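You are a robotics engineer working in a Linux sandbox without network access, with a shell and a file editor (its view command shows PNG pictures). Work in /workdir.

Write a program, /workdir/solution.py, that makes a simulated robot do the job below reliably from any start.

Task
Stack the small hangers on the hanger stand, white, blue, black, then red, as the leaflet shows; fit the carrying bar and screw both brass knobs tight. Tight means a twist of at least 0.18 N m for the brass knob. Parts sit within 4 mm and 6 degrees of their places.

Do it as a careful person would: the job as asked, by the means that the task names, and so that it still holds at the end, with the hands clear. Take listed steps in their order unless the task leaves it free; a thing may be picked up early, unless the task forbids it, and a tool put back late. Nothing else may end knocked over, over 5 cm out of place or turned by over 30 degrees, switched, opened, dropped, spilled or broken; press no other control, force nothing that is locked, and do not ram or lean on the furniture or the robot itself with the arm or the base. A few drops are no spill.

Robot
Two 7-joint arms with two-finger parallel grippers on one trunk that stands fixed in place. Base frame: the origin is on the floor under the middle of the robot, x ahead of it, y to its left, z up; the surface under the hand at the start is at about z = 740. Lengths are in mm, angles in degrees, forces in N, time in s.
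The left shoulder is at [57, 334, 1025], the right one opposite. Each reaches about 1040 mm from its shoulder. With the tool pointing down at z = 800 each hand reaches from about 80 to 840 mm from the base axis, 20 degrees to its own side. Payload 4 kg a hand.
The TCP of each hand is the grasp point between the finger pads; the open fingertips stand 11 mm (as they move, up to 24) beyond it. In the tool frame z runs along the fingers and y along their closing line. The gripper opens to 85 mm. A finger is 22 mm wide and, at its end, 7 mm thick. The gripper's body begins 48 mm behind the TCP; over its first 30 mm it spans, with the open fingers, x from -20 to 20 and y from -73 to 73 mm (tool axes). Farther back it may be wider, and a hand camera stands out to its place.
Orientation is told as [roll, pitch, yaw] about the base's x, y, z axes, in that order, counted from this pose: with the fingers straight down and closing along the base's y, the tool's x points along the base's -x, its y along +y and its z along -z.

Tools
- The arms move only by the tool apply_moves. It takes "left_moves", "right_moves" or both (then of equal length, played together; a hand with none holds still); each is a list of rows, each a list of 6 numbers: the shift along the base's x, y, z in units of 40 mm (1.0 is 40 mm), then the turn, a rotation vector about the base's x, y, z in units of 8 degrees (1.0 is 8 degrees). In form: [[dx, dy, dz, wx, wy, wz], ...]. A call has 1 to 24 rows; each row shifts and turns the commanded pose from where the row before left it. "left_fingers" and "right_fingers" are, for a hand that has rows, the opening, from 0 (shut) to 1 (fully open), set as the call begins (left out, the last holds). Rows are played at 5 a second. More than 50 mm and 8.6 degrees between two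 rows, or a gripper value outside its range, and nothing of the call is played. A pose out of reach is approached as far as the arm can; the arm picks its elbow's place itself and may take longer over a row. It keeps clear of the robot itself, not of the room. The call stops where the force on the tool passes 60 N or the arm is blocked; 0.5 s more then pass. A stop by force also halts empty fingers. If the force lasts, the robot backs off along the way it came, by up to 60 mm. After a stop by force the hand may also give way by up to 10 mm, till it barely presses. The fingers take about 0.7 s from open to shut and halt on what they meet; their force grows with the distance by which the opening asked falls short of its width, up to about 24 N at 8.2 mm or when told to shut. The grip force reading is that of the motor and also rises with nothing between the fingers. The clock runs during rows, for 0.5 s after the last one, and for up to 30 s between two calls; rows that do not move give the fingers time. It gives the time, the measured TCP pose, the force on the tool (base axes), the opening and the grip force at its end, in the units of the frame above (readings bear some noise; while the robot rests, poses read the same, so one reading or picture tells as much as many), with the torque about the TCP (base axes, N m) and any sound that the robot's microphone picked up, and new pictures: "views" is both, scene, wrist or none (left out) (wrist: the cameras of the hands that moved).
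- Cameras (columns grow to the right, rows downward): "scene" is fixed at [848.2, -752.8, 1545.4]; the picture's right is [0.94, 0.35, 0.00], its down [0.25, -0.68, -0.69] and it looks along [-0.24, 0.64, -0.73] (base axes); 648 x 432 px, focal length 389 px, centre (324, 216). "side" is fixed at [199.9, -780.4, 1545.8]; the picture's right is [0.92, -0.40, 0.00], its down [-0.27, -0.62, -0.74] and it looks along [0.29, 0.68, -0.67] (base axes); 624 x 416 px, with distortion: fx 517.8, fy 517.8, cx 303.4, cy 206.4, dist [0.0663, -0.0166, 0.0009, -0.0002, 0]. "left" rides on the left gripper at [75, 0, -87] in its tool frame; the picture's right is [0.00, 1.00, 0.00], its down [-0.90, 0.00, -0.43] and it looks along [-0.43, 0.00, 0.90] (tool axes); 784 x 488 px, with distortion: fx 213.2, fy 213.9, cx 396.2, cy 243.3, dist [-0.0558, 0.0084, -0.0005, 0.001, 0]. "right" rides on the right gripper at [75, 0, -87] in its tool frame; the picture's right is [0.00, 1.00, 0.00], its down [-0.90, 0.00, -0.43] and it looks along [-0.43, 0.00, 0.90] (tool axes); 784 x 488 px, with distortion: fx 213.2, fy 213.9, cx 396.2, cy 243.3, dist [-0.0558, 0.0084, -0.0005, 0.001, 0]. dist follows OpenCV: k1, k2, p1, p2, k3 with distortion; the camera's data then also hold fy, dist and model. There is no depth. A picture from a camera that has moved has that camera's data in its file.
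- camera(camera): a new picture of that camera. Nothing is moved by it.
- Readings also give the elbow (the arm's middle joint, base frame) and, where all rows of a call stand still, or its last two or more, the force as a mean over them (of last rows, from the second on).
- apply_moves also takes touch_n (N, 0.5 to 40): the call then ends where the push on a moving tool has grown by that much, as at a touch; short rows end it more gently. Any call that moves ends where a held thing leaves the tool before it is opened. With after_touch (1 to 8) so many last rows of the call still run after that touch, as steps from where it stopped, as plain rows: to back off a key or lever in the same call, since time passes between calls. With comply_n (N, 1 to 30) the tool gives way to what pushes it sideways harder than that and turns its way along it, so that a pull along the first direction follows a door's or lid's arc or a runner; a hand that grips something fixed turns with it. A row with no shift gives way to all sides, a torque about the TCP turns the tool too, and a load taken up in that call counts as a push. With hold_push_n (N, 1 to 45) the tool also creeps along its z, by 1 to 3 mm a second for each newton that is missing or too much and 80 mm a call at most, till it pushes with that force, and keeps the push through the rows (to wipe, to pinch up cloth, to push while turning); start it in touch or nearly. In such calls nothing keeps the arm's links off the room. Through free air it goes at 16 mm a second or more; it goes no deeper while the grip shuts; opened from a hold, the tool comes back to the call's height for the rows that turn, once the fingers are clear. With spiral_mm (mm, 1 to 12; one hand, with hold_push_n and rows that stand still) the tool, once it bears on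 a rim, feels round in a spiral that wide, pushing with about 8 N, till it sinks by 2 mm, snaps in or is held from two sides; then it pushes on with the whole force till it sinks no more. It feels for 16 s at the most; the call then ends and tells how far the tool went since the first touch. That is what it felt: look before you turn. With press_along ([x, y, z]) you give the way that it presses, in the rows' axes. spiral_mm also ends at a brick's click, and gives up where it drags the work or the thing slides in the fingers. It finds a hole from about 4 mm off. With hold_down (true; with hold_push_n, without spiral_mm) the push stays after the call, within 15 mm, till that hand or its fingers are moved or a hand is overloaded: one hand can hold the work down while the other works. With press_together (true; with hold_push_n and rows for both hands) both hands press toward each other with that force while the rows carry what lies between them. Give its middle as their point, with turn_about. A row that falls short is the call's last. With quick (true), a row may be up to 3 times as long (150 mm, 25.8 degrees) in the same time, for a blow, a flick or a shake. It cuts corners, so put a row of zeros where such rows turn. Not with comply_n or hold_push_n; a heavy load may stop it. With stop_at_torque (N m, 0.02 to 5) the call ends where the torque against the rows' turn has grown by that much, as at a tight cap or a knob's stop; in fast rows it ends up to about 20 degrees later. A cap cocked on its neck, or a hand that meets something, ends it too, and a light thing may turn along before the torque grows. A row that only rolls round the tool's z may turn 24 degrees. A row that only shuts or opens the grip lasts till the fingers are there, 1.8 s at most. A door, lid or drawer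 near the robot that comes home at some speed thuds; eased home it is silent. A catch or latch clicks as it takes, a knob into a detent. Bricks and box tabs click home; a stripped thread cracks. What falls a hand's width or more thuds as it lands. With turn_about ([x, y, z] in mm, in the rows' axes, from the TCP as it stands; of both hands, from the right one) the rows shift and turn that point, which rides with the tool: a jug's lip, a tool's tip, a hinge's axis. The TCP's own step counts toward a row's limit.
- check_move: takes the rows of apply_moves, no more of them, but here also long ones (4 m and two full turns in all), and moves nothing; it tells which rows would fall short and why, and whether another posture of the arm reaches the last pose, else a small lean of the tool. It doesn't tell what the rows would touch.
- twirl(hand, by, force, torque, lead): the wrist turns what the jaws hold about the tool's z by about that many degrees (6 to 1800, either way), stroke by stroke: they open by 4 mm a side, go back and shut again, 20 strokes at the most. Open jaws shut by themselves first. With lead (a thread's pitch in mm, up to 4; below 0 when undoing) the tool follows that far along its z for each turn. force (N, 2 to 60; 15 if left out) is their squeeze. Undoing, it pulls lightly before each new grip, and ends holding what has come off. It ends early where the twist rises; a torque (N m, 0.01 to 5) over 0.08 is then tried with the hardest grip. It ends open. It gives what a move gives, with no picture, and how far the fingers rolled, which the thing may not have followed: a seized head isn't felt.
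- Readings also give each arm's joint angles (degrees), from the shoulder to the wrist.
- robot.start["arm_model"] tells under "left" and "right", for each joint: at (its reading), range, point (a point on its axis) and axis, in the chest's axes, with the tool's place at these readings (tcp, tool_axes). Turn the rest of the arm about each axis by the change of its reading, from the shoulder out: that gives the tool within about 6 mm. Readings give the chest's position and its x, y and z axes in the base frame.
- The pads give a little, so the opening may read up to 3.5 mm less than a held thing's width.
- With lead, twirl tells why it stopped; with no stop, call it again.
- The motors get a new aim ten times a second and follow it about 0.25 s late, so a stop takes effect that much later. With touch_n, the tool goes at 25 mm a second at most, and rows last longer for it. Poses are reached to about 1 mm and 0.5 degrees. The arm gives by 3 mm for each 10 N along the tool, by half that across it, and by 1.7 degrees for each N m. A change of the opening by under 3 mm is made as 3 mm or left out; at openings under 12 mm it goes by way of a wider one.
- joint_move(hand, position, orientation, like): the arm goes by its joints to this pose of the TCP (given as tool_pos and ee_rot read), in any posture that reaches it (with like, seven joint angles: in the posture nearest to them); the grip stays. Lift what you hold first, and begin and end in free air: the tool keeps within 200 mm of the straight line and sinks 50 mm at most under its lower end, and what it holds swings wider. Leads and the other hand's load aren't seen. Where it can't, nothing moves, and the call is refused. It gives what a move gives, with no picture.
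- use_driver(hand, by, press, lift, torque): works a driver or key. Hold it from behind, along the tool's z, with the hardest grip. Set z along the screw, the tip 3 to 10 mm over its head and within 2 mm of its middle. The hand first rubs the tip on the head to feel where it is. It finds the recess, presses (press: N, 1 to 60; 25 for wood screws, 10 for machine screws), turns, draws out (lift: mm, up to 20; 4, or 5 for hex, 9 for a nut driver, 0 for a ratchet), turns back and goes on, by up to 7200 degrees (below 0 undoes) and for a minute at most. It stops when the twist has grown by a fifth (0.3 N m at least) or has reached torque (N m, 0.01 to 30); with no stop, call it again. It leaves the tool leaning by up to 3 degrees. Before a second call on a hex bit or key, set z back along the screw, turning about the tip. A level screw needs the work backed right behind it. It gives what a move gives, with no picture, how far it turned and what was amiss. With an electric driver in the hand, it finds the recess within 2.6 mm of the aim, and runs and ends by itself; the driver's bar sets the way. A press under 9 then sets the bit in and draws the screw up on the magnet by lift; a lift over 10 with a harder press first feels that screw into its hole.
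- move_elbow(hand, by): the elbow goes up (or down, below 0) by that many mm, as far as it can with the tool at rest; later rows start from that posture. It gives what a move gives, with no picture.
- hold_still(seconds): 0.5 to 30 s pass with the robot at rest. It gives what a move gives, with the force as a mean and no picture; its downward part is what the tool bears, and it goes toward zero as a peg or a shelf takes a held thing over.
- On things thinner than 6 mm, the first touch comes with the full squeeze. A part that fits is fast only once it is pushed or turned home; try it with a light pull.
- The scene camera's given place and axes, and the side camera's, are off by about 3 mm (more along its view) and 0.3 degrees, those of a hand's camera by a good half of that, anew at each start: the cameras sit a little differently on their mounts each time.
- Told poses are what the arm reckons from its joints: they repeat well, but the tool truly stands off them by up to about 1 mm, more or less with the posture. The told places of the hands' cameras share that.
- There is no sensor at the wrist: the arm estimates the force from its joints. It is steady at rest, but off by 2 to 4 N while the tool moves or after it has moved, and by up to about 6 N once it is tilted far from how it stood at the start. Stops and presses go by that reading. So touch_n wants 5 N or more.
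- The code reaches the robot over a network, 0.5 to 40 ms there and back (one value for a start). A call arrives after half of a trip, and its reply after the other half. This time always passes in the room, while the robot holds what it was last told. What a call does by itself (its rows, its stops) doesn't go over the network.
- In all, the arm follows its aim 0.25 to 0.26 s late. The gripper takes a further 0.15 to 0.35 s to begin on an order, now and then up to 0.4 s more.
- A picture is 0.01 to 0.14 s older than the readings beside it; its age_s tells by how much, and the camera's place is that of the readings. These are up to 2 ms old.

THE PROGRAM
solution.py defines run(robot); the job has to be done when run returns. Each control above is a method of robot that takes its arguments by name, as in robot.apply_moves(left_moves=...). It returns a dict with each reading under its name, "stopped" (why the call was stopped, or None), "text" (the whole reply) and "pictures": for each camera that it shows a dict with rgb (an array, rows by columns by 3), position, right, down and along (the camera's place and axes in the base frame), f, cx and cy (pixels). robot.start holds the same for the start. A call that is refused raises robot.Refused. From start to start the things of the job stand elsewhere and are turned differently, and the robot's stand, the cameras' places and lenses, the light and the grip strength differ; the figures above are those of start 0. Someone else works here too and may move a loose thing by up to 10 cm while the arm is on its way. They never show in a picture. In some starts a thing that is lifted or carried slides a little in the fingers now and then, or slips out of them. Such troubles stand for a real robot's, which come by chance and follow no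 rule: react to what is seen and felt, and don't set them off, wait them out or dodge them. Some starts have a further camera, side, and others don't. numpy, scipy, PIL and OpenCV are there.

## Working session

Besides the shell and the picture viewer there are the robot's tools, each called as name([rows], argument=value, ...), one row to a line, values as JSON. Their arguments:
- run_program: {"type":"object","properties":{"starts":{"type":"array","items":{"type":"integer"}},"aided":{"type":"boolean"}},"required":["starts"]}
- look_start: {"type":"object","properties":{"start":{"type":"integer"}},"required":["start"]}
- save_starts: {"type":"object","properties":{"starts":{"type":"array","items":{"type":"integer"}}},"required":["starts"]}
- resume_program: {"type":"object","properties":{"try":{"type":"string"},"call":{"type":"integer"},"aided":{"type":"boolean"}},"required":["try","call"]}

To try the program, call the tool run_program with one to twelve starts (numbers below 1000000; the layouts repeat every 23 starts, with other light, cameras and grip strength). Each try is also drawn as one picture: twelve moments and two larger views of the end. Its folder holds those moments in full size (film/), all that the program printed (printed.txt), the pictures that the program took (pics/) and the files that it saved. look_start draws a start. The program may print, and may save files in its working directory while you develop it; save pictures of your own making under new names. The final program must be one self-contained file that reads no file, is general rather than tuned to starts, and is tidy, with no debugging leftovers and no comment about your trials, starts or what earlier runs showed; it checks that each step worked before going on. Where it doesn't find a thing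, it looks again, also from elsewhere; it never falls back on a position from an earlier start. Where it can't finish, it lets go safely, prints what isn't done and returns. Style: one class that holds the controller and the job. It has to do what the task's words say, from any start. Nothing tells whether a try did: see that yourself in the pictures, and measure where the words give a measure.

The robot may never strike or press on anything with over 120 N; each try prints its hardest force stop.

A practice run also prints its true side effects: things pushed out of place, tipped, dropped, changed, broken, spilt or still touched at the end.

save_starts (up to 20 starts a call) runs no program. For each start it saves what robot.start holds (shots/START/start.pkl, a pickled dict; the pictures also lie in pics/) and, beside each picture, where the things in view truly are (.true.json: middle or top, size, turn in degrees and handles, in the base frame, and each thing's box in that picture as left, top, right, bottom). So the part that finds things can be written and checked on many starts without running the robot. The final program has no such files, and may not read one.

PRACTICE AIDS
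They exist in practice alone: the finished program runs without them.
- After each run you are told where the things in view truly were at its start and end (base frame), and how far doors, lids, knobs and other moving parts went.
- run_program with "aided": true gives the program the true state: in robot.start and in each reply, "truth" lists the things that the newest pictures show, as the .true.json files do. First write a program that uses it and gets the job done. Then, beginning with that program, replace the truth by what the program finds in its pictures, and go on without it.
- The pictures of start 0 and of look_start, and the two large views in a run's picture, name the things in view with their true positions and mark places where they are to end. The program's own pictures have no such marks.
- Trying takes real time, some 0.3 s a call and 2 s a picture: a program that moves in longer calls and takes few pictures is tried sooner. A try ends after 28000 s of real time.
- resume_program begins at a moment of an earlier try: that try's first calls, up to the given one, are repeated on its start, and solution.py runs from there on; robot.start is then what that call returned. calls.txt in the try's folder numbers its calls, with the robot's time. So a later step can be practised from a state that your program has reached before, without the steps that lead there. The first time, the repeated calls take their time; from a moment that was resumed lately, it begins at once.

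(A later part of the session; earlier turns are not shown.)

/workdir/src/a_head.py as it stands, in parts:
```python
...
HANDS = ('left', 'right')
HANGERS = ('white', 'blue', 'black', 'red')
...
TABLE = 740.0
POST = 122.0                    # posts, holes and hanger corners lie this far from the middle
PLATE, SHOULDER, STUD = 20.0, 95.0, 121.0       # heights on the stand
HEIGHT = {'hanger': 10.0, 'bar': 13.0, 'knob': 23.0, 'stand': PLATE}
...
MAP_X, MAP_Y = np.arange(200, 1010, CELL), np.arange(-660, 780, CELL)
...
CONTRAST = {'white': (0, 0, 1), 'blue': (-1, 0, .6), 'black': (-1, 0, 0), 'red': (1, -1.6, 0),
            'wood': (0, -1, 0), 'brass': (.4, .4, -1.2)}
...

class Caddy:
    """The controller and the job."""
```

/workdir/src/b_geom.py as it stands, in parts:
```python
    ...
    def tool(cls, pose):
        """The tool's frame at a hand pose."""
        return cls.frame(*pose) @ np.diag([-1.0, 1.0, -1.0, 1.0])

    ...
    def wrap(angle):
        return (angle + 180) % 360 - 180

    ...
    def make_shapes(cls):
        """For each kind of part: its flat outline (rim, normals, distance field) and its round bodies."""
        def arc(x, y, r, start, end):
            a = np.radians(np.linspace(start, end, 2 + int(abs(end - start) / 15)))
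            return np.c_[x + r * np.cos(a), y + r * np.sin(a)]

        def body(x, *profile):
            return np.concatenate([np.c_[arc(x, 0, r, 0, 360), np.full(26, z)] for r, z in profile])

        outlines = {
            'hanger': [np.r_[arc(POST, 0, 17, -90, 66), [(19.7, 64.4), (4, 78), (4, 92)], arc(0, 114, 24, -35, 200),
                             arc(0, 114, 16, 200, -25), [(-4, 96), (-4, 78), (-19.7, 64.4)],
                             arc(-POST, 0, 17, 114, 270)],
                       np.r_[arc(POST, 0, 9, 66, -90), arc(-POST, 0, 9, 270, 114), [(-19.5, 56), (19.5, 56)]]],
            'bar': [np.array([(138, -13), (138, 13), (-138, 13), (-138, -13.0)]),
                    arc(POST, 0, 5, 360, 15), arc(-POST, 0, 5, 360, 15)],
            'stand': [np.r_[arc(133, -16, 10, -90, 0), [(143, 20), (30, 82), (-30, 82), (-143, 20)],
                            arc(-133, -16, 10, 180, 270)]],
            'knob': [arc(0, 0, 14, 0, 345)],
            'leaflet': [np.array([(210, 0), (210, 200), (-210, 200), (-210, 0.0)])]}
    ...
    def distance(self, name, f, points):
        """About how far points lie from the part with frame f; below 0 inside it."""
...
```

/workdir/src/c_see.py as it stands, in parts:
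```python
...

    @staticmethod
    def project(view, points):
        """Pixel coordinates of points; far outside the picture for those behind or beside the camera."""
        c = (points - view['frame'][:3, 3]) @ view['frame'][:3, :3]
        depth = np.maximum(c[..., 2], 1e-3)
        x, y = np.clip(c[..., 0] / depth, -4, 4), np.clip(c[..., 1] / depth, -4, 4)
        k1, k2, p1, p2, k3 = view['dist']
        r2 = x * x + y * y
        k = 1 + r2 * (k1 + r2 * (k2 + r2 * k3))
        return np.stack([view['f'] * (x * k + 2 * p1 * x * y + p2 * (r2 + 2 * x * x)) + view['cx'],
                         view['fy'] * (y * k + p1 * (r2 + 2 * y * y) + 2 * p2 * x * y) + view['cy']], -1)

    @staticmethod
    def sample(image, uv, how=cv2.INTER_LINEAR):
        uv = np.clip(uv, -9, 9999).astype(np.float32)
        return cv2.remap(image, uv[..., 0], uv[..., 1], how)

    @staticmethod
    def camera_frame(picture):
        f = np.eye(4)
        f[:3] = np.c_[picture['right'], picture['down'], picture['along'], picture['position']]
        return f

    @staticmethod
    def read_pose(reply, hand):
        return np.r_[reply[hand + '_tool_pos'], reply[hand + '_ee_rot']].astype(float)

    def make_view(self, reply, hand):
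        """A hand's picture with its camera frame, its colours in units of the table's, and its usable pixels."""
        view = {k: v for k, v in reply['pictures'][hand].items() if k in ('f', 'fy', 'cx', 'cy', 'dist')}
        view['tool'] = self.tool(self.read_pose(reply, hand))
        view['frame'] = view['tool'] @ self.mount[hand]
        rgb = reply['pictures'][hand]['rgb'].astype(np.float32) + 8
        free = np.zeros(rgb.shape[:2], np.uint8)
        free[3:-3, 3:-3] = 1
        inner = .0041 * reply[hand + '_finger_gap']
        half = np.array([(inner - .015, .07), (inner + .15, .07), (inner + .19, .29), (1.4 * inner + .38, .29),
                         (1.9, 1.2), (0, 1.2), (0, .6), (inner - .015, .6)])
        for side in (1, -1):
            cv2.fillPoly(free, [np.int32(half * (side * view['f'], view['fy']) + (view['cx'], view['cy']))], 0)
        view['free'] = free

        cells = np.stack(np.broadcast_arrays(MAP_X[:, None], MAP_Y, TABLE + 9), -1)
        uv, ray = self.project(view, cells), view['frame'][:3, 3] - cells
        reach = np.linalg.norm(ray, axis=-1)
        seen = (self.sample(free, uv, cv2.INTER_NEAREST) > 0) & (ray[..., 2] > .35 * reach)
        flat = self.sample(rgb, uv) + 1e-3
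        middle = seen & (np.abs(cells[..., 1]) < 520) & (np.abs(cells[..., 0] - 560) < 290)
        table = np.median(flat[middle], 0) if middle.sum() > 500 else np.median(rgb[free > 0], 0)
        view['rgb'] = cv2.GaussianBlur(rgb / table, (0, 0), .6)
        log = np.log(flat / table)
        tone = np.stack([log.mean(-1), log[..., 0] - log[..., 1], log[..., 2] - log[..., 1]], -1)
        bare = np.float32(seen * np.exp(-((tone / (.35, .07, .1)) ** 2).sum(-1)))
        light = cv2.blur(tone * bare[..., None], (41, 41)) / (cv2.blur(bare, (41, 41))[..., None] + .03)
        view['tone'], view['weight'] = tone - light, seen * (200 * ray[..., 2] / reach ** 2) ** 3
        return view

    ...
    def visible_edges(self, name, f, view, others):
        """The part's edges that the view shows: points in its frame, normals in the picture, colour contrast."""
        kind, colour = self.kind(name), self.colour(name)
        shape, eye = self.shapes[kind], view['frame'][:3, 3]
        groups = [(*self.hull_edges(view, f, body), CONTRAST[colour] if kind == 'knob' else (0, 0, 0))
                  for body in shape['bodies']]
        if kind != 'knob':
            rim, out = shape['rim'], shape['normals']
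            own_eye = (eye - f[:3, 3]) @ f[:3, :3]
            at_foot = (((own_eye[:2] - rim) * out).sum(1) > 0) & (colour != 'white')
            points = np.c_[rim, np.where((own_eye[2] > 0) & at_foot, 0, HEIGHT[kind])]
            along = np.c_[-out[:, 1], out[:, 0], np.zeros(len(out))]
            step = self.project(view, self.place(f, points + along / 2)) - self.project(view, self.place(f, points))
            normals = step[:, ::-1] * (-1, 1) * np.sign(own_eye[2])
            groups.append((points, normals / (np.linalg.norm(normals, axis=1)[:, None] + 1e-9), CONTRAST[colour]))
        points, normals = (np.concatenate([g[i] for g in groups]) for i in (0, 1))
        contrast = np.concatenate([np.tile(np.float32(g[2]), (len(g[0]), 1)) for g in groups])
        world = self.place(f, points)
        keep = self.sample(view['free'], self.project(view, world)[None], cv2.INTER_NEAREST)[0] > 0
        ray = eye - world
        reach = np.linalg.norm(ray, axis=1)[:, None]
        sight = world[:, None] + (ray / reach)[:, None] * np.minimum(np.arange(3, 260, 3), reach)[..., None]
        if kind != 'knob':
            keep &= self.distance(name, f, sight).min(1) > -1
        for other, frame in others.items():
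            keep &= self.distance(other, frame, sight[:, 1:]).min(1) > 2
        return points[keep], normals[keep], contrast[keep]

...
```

View /workdir/tmp/a.png

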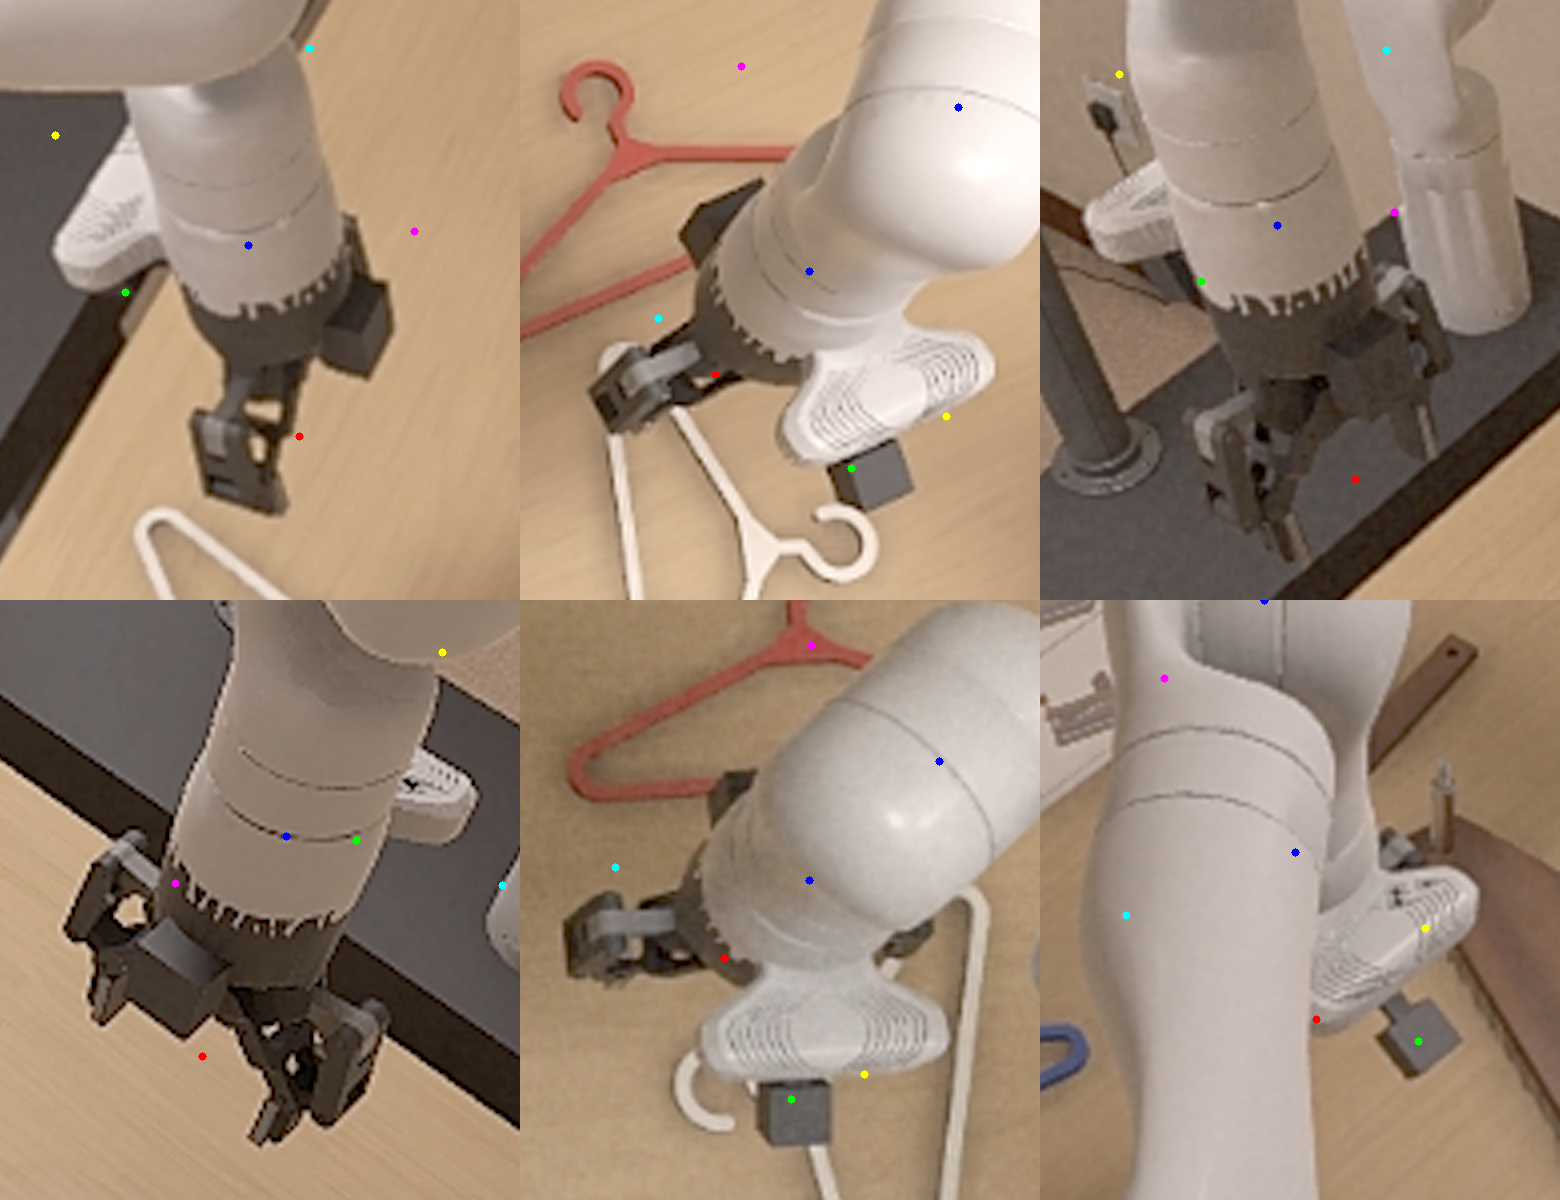

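```bash
cd /workdir; python3 - <<'E'
s=open('src/a_head.py').read()
s=s.replace('''

class Caddy''','''
TIP = 23.5                      # the fingertips stand this far beyond the TCP when they hold something
OPENING = {'hanger': 28.0, 'bar': 38.0, 'knob': 44.0}       # of the fingers, to take a part or let it go
WIDTH = {'hanger': 8.0, 'bar': 26.0, 'knob': 28.0}
SIDE = {'left': 1, 'right': -1}
# The hand behind its fingers, as balls (x, y, z, radius) in the tool frame.
HAND_BALLS = np.array([(81, 0, -99, 21), (58, 30, -155, 22), (58, -30, -155, 22), (-50, 10, -100, 24),
                       (-50, -10, -100, 24), (0, 30, -62, 24), (0, -30, -62, 24), (0, 0, -90, 42), (0, 0, -150, 46),
                       (0, 0, -230, 48), (0, 0, -310, 55)], float)


class Caddy''',1)
open('src/a_head.py','w').write(s)
s=open('src/b_geom.py').read()
s=s.replace('''[(19.7, 64.4), (4, 78), (4, 92)], arc(0, 114, 24, -35, 200),
                             arc(0, 114, 16, 200, -25), [(-4, 96), (-4, 78), (-19.7, 64.4)],''','''[(19.7, 64.4), (4, 78), (4, 90)], arc(0, 114, 24, -40, 200),
                             [(-19.5, 103.6), (-15.4, 105.1)], arc(0, 114, 16, 200, -35), [(-4, 94.3), (-4, 78), (-19.7, 64.4)],''')
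s=s.replace('''    @staticmethod
    def place(''','''    @staticmethod
    def poses_of(tools):
        """The hand poses of tool frames, with the yaw still wrapped."""
        turns = Rotation.from_matrix(tools[..., :3, :3].reshape(-1, 3, 3) * (-1, 1, -1))
        return np.c_[tools[..., :3, 3].reshape(-1, 3), turns.as_euler('xyz', degrees=True)]

    @staticmethod
    def place(''')
open('src/b_geom.py','w').write(s)
s=open('src/c_see.py').read()
s=s.replace('''            at_foot = (((own_eye[:2] - rim) * out).sum(1) > 0) & (colour != 'white')
''','''            hole = (np.hypot(np.abs(rim[:, 0]) - POST, rim[:, 1]) < 6) & (kind == 'bar')
            at_foot = (((own_eye[:2] - rim) * out).sum(1) > 0) & (colour != 'white') & ~hole
''')
s=s.replace('''            groups.append((points, normals / (np.linalg.norm(normals, axis=1)[:, None] + 1e-9), CONTRAST[colour]))
''','''            normals /= np.linalg.norm(normals, axis=1)[:, None] + 1e-9
            groups += [(points[~hole], normals[~hole], CONTRAST[colour]), (points[hole], normals[hole], (0, 0, 0))]
''')
s=s.replace('''        free = np.zeros(rgb.shape[:2], np.uint8)
        free[3:-3, 3:-3] = 1
        inner = .0041 * reply[hand + '_finger_gap']
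        half = np.array([(inner - .015, .07), (inner + .15, .07), (inner + .19, .29), (1.4 * inner + .38, .29),
                         (1.9, 1.2), (0, 1.2), (0, .6), (inner - .015, .6)])
        for side in (1, -1):
            cv2.fillPoly(free, [np.int32(half * (side * view['f'], view['fy']) + (view['cx'], view['cy']))], 0)
        view['free'] = free
''','''        view['free'] = free = self.free_pixels(view, rgb.shape[:2], reply[hand + '_finger_gap'])
''')
s=s.replace('''    def make_view(''','''    @staticmethod
    def free_pixels(lens, size, gap):
        """1 where the gripper doesn't hide the scene from its own camera."""
        free = np.zeros(size, np.uint8)
        free[3:-3, 3:-3] = 1
        inner = .0041 * gap
        half = np.array([(inner - .015, .07), (inner + .15, .07), (inner + .19, .29), (1.4 * inner + .38, .29),
                         (1.9, 1.2), (0, 1.2), (0, .6), (inner - .015, .6)])
        for side in (1, -1):
            cv2.fillPoly(free, [np.int32(half * (side * lens['f'], lens['fy']) + (lens['cx'], lens['cy']))], 0)
        return free

    def shows(self, view, points):
        """Which points fall on the view's usable pixels."""
        uv = self.project(view, points)
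        return self.sample(view['free'], uv.reshape(1, -1, 2), cv2.INTER_NEAREST).reshape(uv.shape[:-1]) > 0

    def in_sight(self, view, points, others, margin=2):
        """Which points the view shows, with none of the other things in the way."""
        ray = view['frame'][:3, 3] - points
        reach = np.linalg.norm(ray, axis=1)[:, None]
        sight = points[:, None] + (ray / reach)[:, None] * np.minimum(np.arange(4, 260, 3), reach)[..., None]
        clear = self.shows(view, points)
        for name, f in others.items():
            clear &= self.distance(name, f, sight).min(1) > margin
        return clear

    def make_view(''')
s=s.replace('''        keep = self.sample(view['free'], self.project(view, world)[None], cv2.INTER_NEAREST)[0] > 0
        ray = eye - world
        reach = np.linalg.norm(ray, axis=1)[:, None]
        sight = world[:, None] + (ray / reach)[:, None] * np.minimum(np.arange(3, 260, 3), reach)[..., None]
        if kind != 'knob':
            keep &= self.distance(name, f, sight).min(1) > -1
        for other, frame in others.items():
            keep &= self.distance(other, frame, sight[:, 1:]).min(1) > 2
''','''        keep = self.in_sight(view, world, others)
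        if kind != 'knob':
            keep &= self.in_sight(view, world, {name: f}, -1)
''')
open('src/c_see.py','w').write(s)
E
cat > src/a_init.py <<'E'
    def __init__(self, robot):
        self.robot, self.last = robot, robot.start
        self.shapes = self.make_shapes()
        self.mount = {}             # each hand's camera in its tool frame
        self.lens = {}              # and its last view, for its optics
        self.where = {}             # frames of the things that lie or stand somewhere
        self.seated = []            # parts that are on the stand
        self.load = None            # the name of the part in a hand and its frame in the tool's
        self.wall = MAP_Y[-1]
        self.shoulder, self.links = {}, {}
        for hand in HANDS:
            model = robot.start['arm_model'][hand]
            joints = np.array([model['point'][1], model['point'][3], model['point'][5], model['tcp']])
            self.shoulder[hand] = robot.start['chest position'] + joints[0] @ np.array(robot.start['chest axes'])
            self.links[hand] = np.linalg.norm(np.diff(joints, axis=0), axis=1)
        self.grips = {kind: self.make_grips(kind) for kind in WIDTH}

E
cat > src/d_move.py <<'E'
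    # ------------------------------------------------------------------ moving

    def call(self, control, **arguments):
        self.last = getattr(self.robot, control)(**arguments)
        return self.last['stopped']

    def posture(self, hand, poses):
        """With the elbow up: the arm's unused length, the wrist's bend, and its twist (unwrapped like the yaw)."""
        upper, fore, reach = self.links[hand]
        axes = Rotation.from_euler('xyz', poses[:, 3:], degrees=True).as_matrix()
        camera, back = -axes[:, :, 0], axes[:, :, 2]
        arm = poses[:, :3] + back * reach - self.shoulder[hand]
        length = np.linalg.norm(arm, axis=1)[:, None]
        along = arm / length
        up = (0, 0, 1) - along * along[:, 2:]
        foot = (upper ** 2 - fore ** 2 + length ** 2) / 2 / length
        rise = np.sqrt(np.maximum(upper ** 2 - foot ** 2, 0))
        forearm = (arm - foot * along - rise * up / np.linalg.norm(up, axis=1)[:, None]) / fore
        bend = np.degrees(np.arccos(np.clip(-(forearm * back).sum(1), -1, 1)))
        twist = np.degrees(np.arctan2((np.cross(forearm, camera) * back).sum(1), (forearm * camera).sum(1)))
        rough = poses[:, 5] + 180 - np.degrees(np.arctan2(arm[:, 1], arm[:, 0]))
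        return upper + fore - length[:, 0], bend, -SIDE[hand] * (rough + self.wrap(twist - rough))

    def unwrapped(self, hand, poses, twist=0.0):
        """The same poses, with the yaw on the turn at which the last joint stands nearest to `twist`."""
        poses = np.array(poses, float)
        flat = poses.reshape(-1, 6)
        flat[:, 5] += 360 * SIDE[hand] * np.round((self.posture(hand, flat)[2] - twist) / 360)
        return poses

    def pose(self, hand):
        return self.unwrapped(hand, self.read_pose(self.last, hand), self.last[hand + '_joint angles'][6])

    def pose_for(self, hand, tool):
        return self.unwrapped(hand, self.poses_of(tool)[0])

    def strain(self, hand, poses):
        """How awkward poses are for the arm: 0 when easy, 1 at the most that it should be asked."""
        spare, bend, twist = self.posture(hand, poses)
        outward = 140 if hand == 'left' else 155        # the elbow swings out as the last joint nears its end
        return np.max([0 * spare, (48 - spare) / 40, (spare - 420) / 40, (42 - bend) / 20, (bend - 97) / 15,
                       (twist - outward + 50) / 50, (-twist - 105) / 50], 0)

    def room(self, poses, gap, skip=(), load=None):
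        """For each pose, the least distance of the hand and its load from the things around and the wall."""
        tip = np.interp(gap, (0, 34, 60, 85), (24, 23.4, 19.5, 11))
        balls = [(x, side * y, z, 0) for x in (-11, -4, 4, 11) for y in (gap / 2, gap / 2 + 7)
                 for z in (tip, tip - 14) for side in (1, -1)]
        balls += [(0, side * y, z, r) for side in (1, -1)
                  for y, z, r in ((gap / 2 + 9, tip - 32, 11), (gap / 3 + 27, tip - 50, 16), (gap / 4 + 40, -48, 16))]
        balls = np.r_[balls, HAND_BALLS]
        if load:
            kind = self.kind(load[0])
            rim = self.shapes[kind]['rim'][::3]
            middle = self.place(load[1], np.c_[rim, np.full(len(rim), 5)])
            balls = np.r_[balls, np.c_[middle, np.full(len(rim), 5)]]
        axes = Rotation.from_euler('xyz', poses[:, 3:], degrees=True).as_matrix() * (-1, 1, -1)
        points = poses[:, None, :3] + balls[:, :3] @ axes.transpose(0, 2, 1)
        d = np.minimum(self.wall - points[..., 1], 8 * (points[..., 2] - balls[:, 3] - TABLE) + balls[:, 3])
        for name, f in self.where.items():
            if name not in skip:
                d = np.minimum(d, self.distance(name, f, points) - (8 if name == 'leaflet' else 0))
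        return (d - balls[:, 3]).min(1)

    @staticmethod
    def steps(path, length, angle):
        """Poses along a path, at most so far apart."""
        poses = [path[0]]
        for a, b in zip(path, path[1:]):
            n = int(np.ceil(max(np.linalg.norm(b[:3] - a[:3]) / length, np.linalg.norm(b[3:] - a[3:]) / angle, 1e-6)))
            poses += [a + (b - a) * (i + 1) / n for i in range(n)]
        return np.array(poses)

    def rows(self, poses):
        turns = Rotation.from_euler('xyz', poses[:, 3:], degrees=True)
        return np.c_[np.diff(poses[:, :3], axis=0) / 40, (turns[1:] * turns[:-1].inv()).as_rotvec(degrees=True) / 8].tolist()

    def move(self, hand, *path, pace=40, gap=None, rest=0, **how):
        """Moves through the poses in straight lines. Returns whether a touch ended it."""
        rows = self.rows(self.steps([self.pose(hand), *path], pace, 8)) if path else []
        rows += [[0.0] * 6] * rest
        if gap is not None:
            how[hand + '_fingers'] = gap / 85
        for i in range(0, len(rows), 24):
            stopped = self.call('apply_moves', **{hand + '_moves': rows[i:i + 24]}, **how)
            if stopped and 'touch_n' in how and 'as was asked' in stopped:
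                return True
            if stopped:
                raise RuntimeError(f'the {hand} arm stopped: {stopped}')
        return False

    def shifted(self, hand, x=0.0, y=0.0, z=0.0):
        return self.pose(hand) + (x, y, z, 0, 0, 0)

    def settle(self, hand, pose):
        """Corrects the hand till it reads the pose closely."""
        for _ in range(4):
            error = np.abs(pose - self.pose(hand))
            if (error < (.3, .3, 1, .25, .25, .15)).all():
                return
            self.move(hand, pose, pace=10, rest=1)
        if (np.abs(pose - self.pose(hand)) > (2, 2, 3, 1.5, 1.5, 1)).any():
            raise RuntimeError(f'the {hand} hand does not reach its aim')

    def grip(self, hand, gap):
        self.move(hand, gap=gap, rest=5)
        return self.last[hand + '_finger_gap']

    def route(self, hand, goal, gap):
        """Poses that lead to the goal within the arm's reach and clear of everything."""
        start = self.pose(hand)
        ends = np.array([start, goal])
        margin = min(15, max(self.room(ends, gap, load=self.load).min() - 2, 1))
        limit = max(1.1, self.strain(hand, ends).max() + .05)

        def above(pose, z, inward):
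            toward = self.shoulder[hand][:2] - pose[:2]
            return np.r_[pose[:2] + toward * inward / np.linalg.norm(toward), max(z, pose[2]), pose[3:]]

        def trouble(path):
            poses = self.steps(path, 12, 5)
            return (np.maximum(self.strain(hand, poses) - limit, 0).max() * 100
                    + np.maximum(margin - self.room(poses, gap, load=self.load), 0).max())

        paths = [[start, goal]]
        for z, a, b in itertools.product((850, 925, 980), (0, 50, 130), (0, 50, 130)):
            paths.append([start, above(start, z, a), above(goal, z, b), goal])
            for x, y in ((520, 250), (450, 100)):
                turn = (x, SIDE[hand] * y, max(z, 925))
                paths.append(paths[-1][:2] + [np.r_[turn, start[3:]], np.r_[turn, goal[3:]]] + paths[-1][-2:])
        best, least = None, 3
        for path in sorted(paths, key=lambda p: len(self.steps(p, 20, 4))):
            bad = trouble(path)
            if bad < least:
                best, least = path, bad
            if least == 0:
                break
        if best is None:
            raise RuntimeError(f'there is no clear way for the {hand} hand')
        return best[1:]

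    def travel(self, hand, goal, gap=None):
        """Takes a hand to a pose in free air, after the other one has made way."""
        other = HANDS[hand == 'left']
        if np.linalg.norm(self.pose(other)[:3] - self.parked(other)[:3]) > 30:
            self.park(other)
        self.follow(hand, goal, gap)

    def follow(self, hand, goal, gap):
        width = max(self.last[hand + '_finger_gap'], gap or 0)
        self.move(hand, *self.route(hand, goal, width), pace=30 if self.load else 40, gap=gap, rest=1)

    def parked(self, hand):
        return self.unwrapped(hand, (330, 370 * SIDE[hand], 1050, 0, 0, 110 * SIDE[hand]))

    def park(self, hand):
        self.follow(hand, self.parked(hand), None)
        self.call('move_elbow', hand=hand, by=150)

    def look(self, hand):
        self.move(hand, rest=1, views='wrist')
        self.lens[hand] = self.make_view(self.last, hand)
        return self.lens[hand]

E
cat > src/e_plan.py <<'E'
    # ------------------------------------------------------------------ planning

    def make_grips(self, kind):
        """Ways to take a part: the tool's frames in the part's as it takes it and as it holds it, and their costs."""
        if kind == 'hanger':
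            spots = [(x, -13, 0, abs(x) / 100) for x in (0, 25, -25, 50, -50)]
            spots += [(side * x, 68.7 - .446 * x, -24 * side, .3 + x / 100) for x in (45, 65) for side in (1, -1)]
            ways = itertools.product(spots, (0, 180), (0, 10, -10, 20, -20, 28, -28), (0,))
        elif kind == 'bar':
            spots = [(x, 0, 0, abs(x) / 100) for x in (0, 25, -25, 50, -50)]
            ways = itertools.product(spots, (0,), (0, 10, -10, 20, -20, 28, -28), (0, 5, -5, 10, -10))
        else:
            ways = itertools.product([(0, 0, 0, 0)], (0,), (0, 15, -15, 25, -25, 35, -35), (0,))
        taking, holding, costs = [], [], []
        for (x, y, yaw, cost), flip, pitch, roll in ways:
            z = (3.5 if kind == 'knob' else 2) + 11 * abs(np.sin(np.radians(pitch)))
            for frames, lean in ((taking, roll), (holding, 0)):
                lift = abs(np.sin(np.radians(roll))) * (OPENING[kind] / 2 + 7) * (1 if lean else .7)
                frames.append(self.tool((x, y, z + lift, lean, pitch, yaw + flip)) @ self.frame(z=-TIP))
            costs.append(cost + (pitch / 30) ** 2 + (roll / 8) ** 2)
        return np.array(taking), np.array(holding), np.array(costs)

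    def blind_costs(self, hand, kind):
        """For each grip, a cost for how little the hand's camera would see of the part sliding in the fingers."""
        if kind == 'knob':
            return 0
        shape = self.shapes[kind]
        view = dict(self.lens[hand], frame=self.mount[hand])
        view['free'] = self.free_pixels(view, view['free'].shape, WIDTH[kind])
        top, costs = np.c_[shape['rim'], np.full(len(shape['rim']), HEIGHT[kind])], []
        for grip in self.grips[kind][1]:
            slide = grip[:2, 0] / np.linalg.norm(grip[:2, 0])
            seen = self.shows(view, self.place(np.linalg.inv(grip), top))
            costs.append(2 * max(0, 1 - ((shape['normals'][seen] @ slide) ** 2).sum() / 12))
        return np.array(costs)

    def twins(self, name, f):
        """The frames at which a part looks the same as at f."""
        step = {'knob': 15, 'bar': 180}.get(self.kind(name), 360)
        return np.array([f @ self.frame(yaw=yaw) for yaw in range(0, 360, step)])

    def visit_costs(self, hand, tools, rise, gap, skip):
        """The cost of coming down by `rise` to each tool frame; endless where the hand can't."""
        poses = self.unwrapped(hand, self.poses_of(tools))
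        up = np.array([0, 0, rise, 0, 0, 0])
        strain = np.maximum(self.strain(hand, poses), self.strain(hand, poses + up))
        costs = np.full(len(poses), np.inf)
        fine = strain <= 1
        if fine.any():
            room = np.min([self.room(poses[fine] + up * part, gap, skip) for part in (0, .3, .6, 1)], 0)
            costs[fine] = np.where(room > 1.5, 1.5 * strain[fine] ** 2 + np.maximum(1 - room / 10, 0), np.inf)
        return costs.reshape(tools.shape[:-2])

    def put_costs(self, hand, name, goal):
        """For each grip and each twin of the goal, the cost of putting the part there."""
        kind = self.kind(name)
        tools = self.twins(name, goal)[None] @ self.grips[kind][1][:, None]
        on_stand = goal[2, 3] > TABLE + PLATE / 2
        costs = self.visit_costs(hand, tools, TABLE + STUD + 15 - goal[2, 3] if on_stand else 45, OPENING[kind],
                                 [name] + HANGERS.__class__(self.seated).__class__ if False else (name, *self.seated))
        if kind == 'knob' and on_stand:
            costs[tools[..., 2, 2] > -.999] = np.inf
        return costs

    def choose(self, name, source, put_costs):
        """The cheapest (cost, hand, grip, twin of the source, twin of the goal) by which a part can be carried."""
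        kind, best = self.kind(name), (np.inf,)
        taking, _, own = self.grips[kind]
        for hand, put in put_costs.items():
            take = self.visit_costs(hand, self.twins(name, source)[None] @ taking[:, None], 45, OPENING[kind], (name,))
            costs = own + self.blind[hand, kind] + take.min(1) + put.min(1)
            i = costs.argmin()
            if costs[i] < best[0]:
                best = (costs[i], hand, i, take[i].argmin(), put[i].argmin())
        return best

    def spare_room(self, name, f):
        """How far a part at f would lie from the other things."""
        rim = self.shapes[self.kind(name)]['rim'][::2]
        points = self.place(f, np.c_[rim, np.full(len(rim), 5)])
        skip = (name, *self.seated) if name == 'stand' else (name,)
        return min(self.wall - 20 - points[:, 1].max(), points[:, 0].min() - 270, points[:, 1].min() + 470,
                   *(self.distance(other, g, points).min() for other, g in self.where.items() if other not in skip))

    def free_places(self, name, headings):
        """Places on the bare table for a part, the most central first."""
        places = [self.frame(x, y, TABLE, yaw=yaw) for x in range(340, 700, 40) for y in range(-320, 321, 40)
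                  for yaw in headings]
        places.sort(key=lambda f: np.hypot(f[0, 3] - 480, f[1, 3]))
        return (f for f in places if self.spare_room(name, f) > 45)

    def press_poses(self, name, shift):
        """The hand, and its poses before and after, that can best slide a part by pressing on its top."""
        f, kind = self.where[name], self.kind(name)
        spots = {'stand': [(0, 22)], 'bar': [(0, 0)], 'hanger': [(0, -13), (0, 64)]}[kind]
        point = max(self.place(f, [(x, y, HEIGHT[kind]) for x, y in spots]), key=lambda p: p @ shift)
        ways = np.array(list(itertools.product((0, -15, -30, -40), range(0, 360, 15))))
        tools = np.array([self.tool((*point, 0, pitch, yaw)) @ self.frame(-10 * (pitch < 0) * -1, 0, -24) for pitch, yaw in ways])
        best = (np.inf,)
        for hand in HANDS:
            costs = (ways[:, 0] / 40) ** 2
            for part in (0, .5, 1):
                costs += self.visit_costs(hand, self.frame(*shift * part + (0, 0, 12)) @ tools, 30, 0, ()) / 3
            if costs.min() < best[0]:
                best = (costs.min(), hand, self.pose_for(hand, tools[costs.argmin()]))
        return best

    def slides(self, name, longest):
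        """Shifts toward the robot by which a part can slide over the table without meeting anything."""
        f = self.where[name]
        margin = min(6, self.spare_room(name, f) - 1)
        for angle in np.radians((180, 155, 205, 125, 235, 90, 270)):
            for length in range(15, longest + 1, 15):
                shift = length * np.array([np.cos(angle), np.sin(angle), 0])
                if self.spare_room(name, self.frame(*shift) @ f) < margin:
                    break
                yield shift

E
sed -i 's/\[name\] + HANGERS.__class__(self.seated).__class__ if False else (name, \*self.seated))/(name, *self.seated))/; s/self.frame(-10 \* (pitch < 0) \* -1, 0, -24)/self.frame(10 * (pitch < 0), 0, -24)/' src/e_plan.py
mv src/a_init.py src/b0_tmp 2>/dev/null; mv src/b0_tmp src/a_init.py; ls src
python3 - <<'E'
import numpy as np
from scipy.spatial.transform import Rotation as R
M=R.from_euler('xyz',[0,-30,0],degrees=True).as_matrix()@np.diag([-1,1,-1]); print(M)
E
```

```text
a_head.py
a_init.py
b_geom.py
c_see.py
d_move.py
e_plan.py
[[-0.8660254  0.         0.5      ]
 [ 0.         1.         0.       ]
 [-0.5        0.        -0.8660254]]
```

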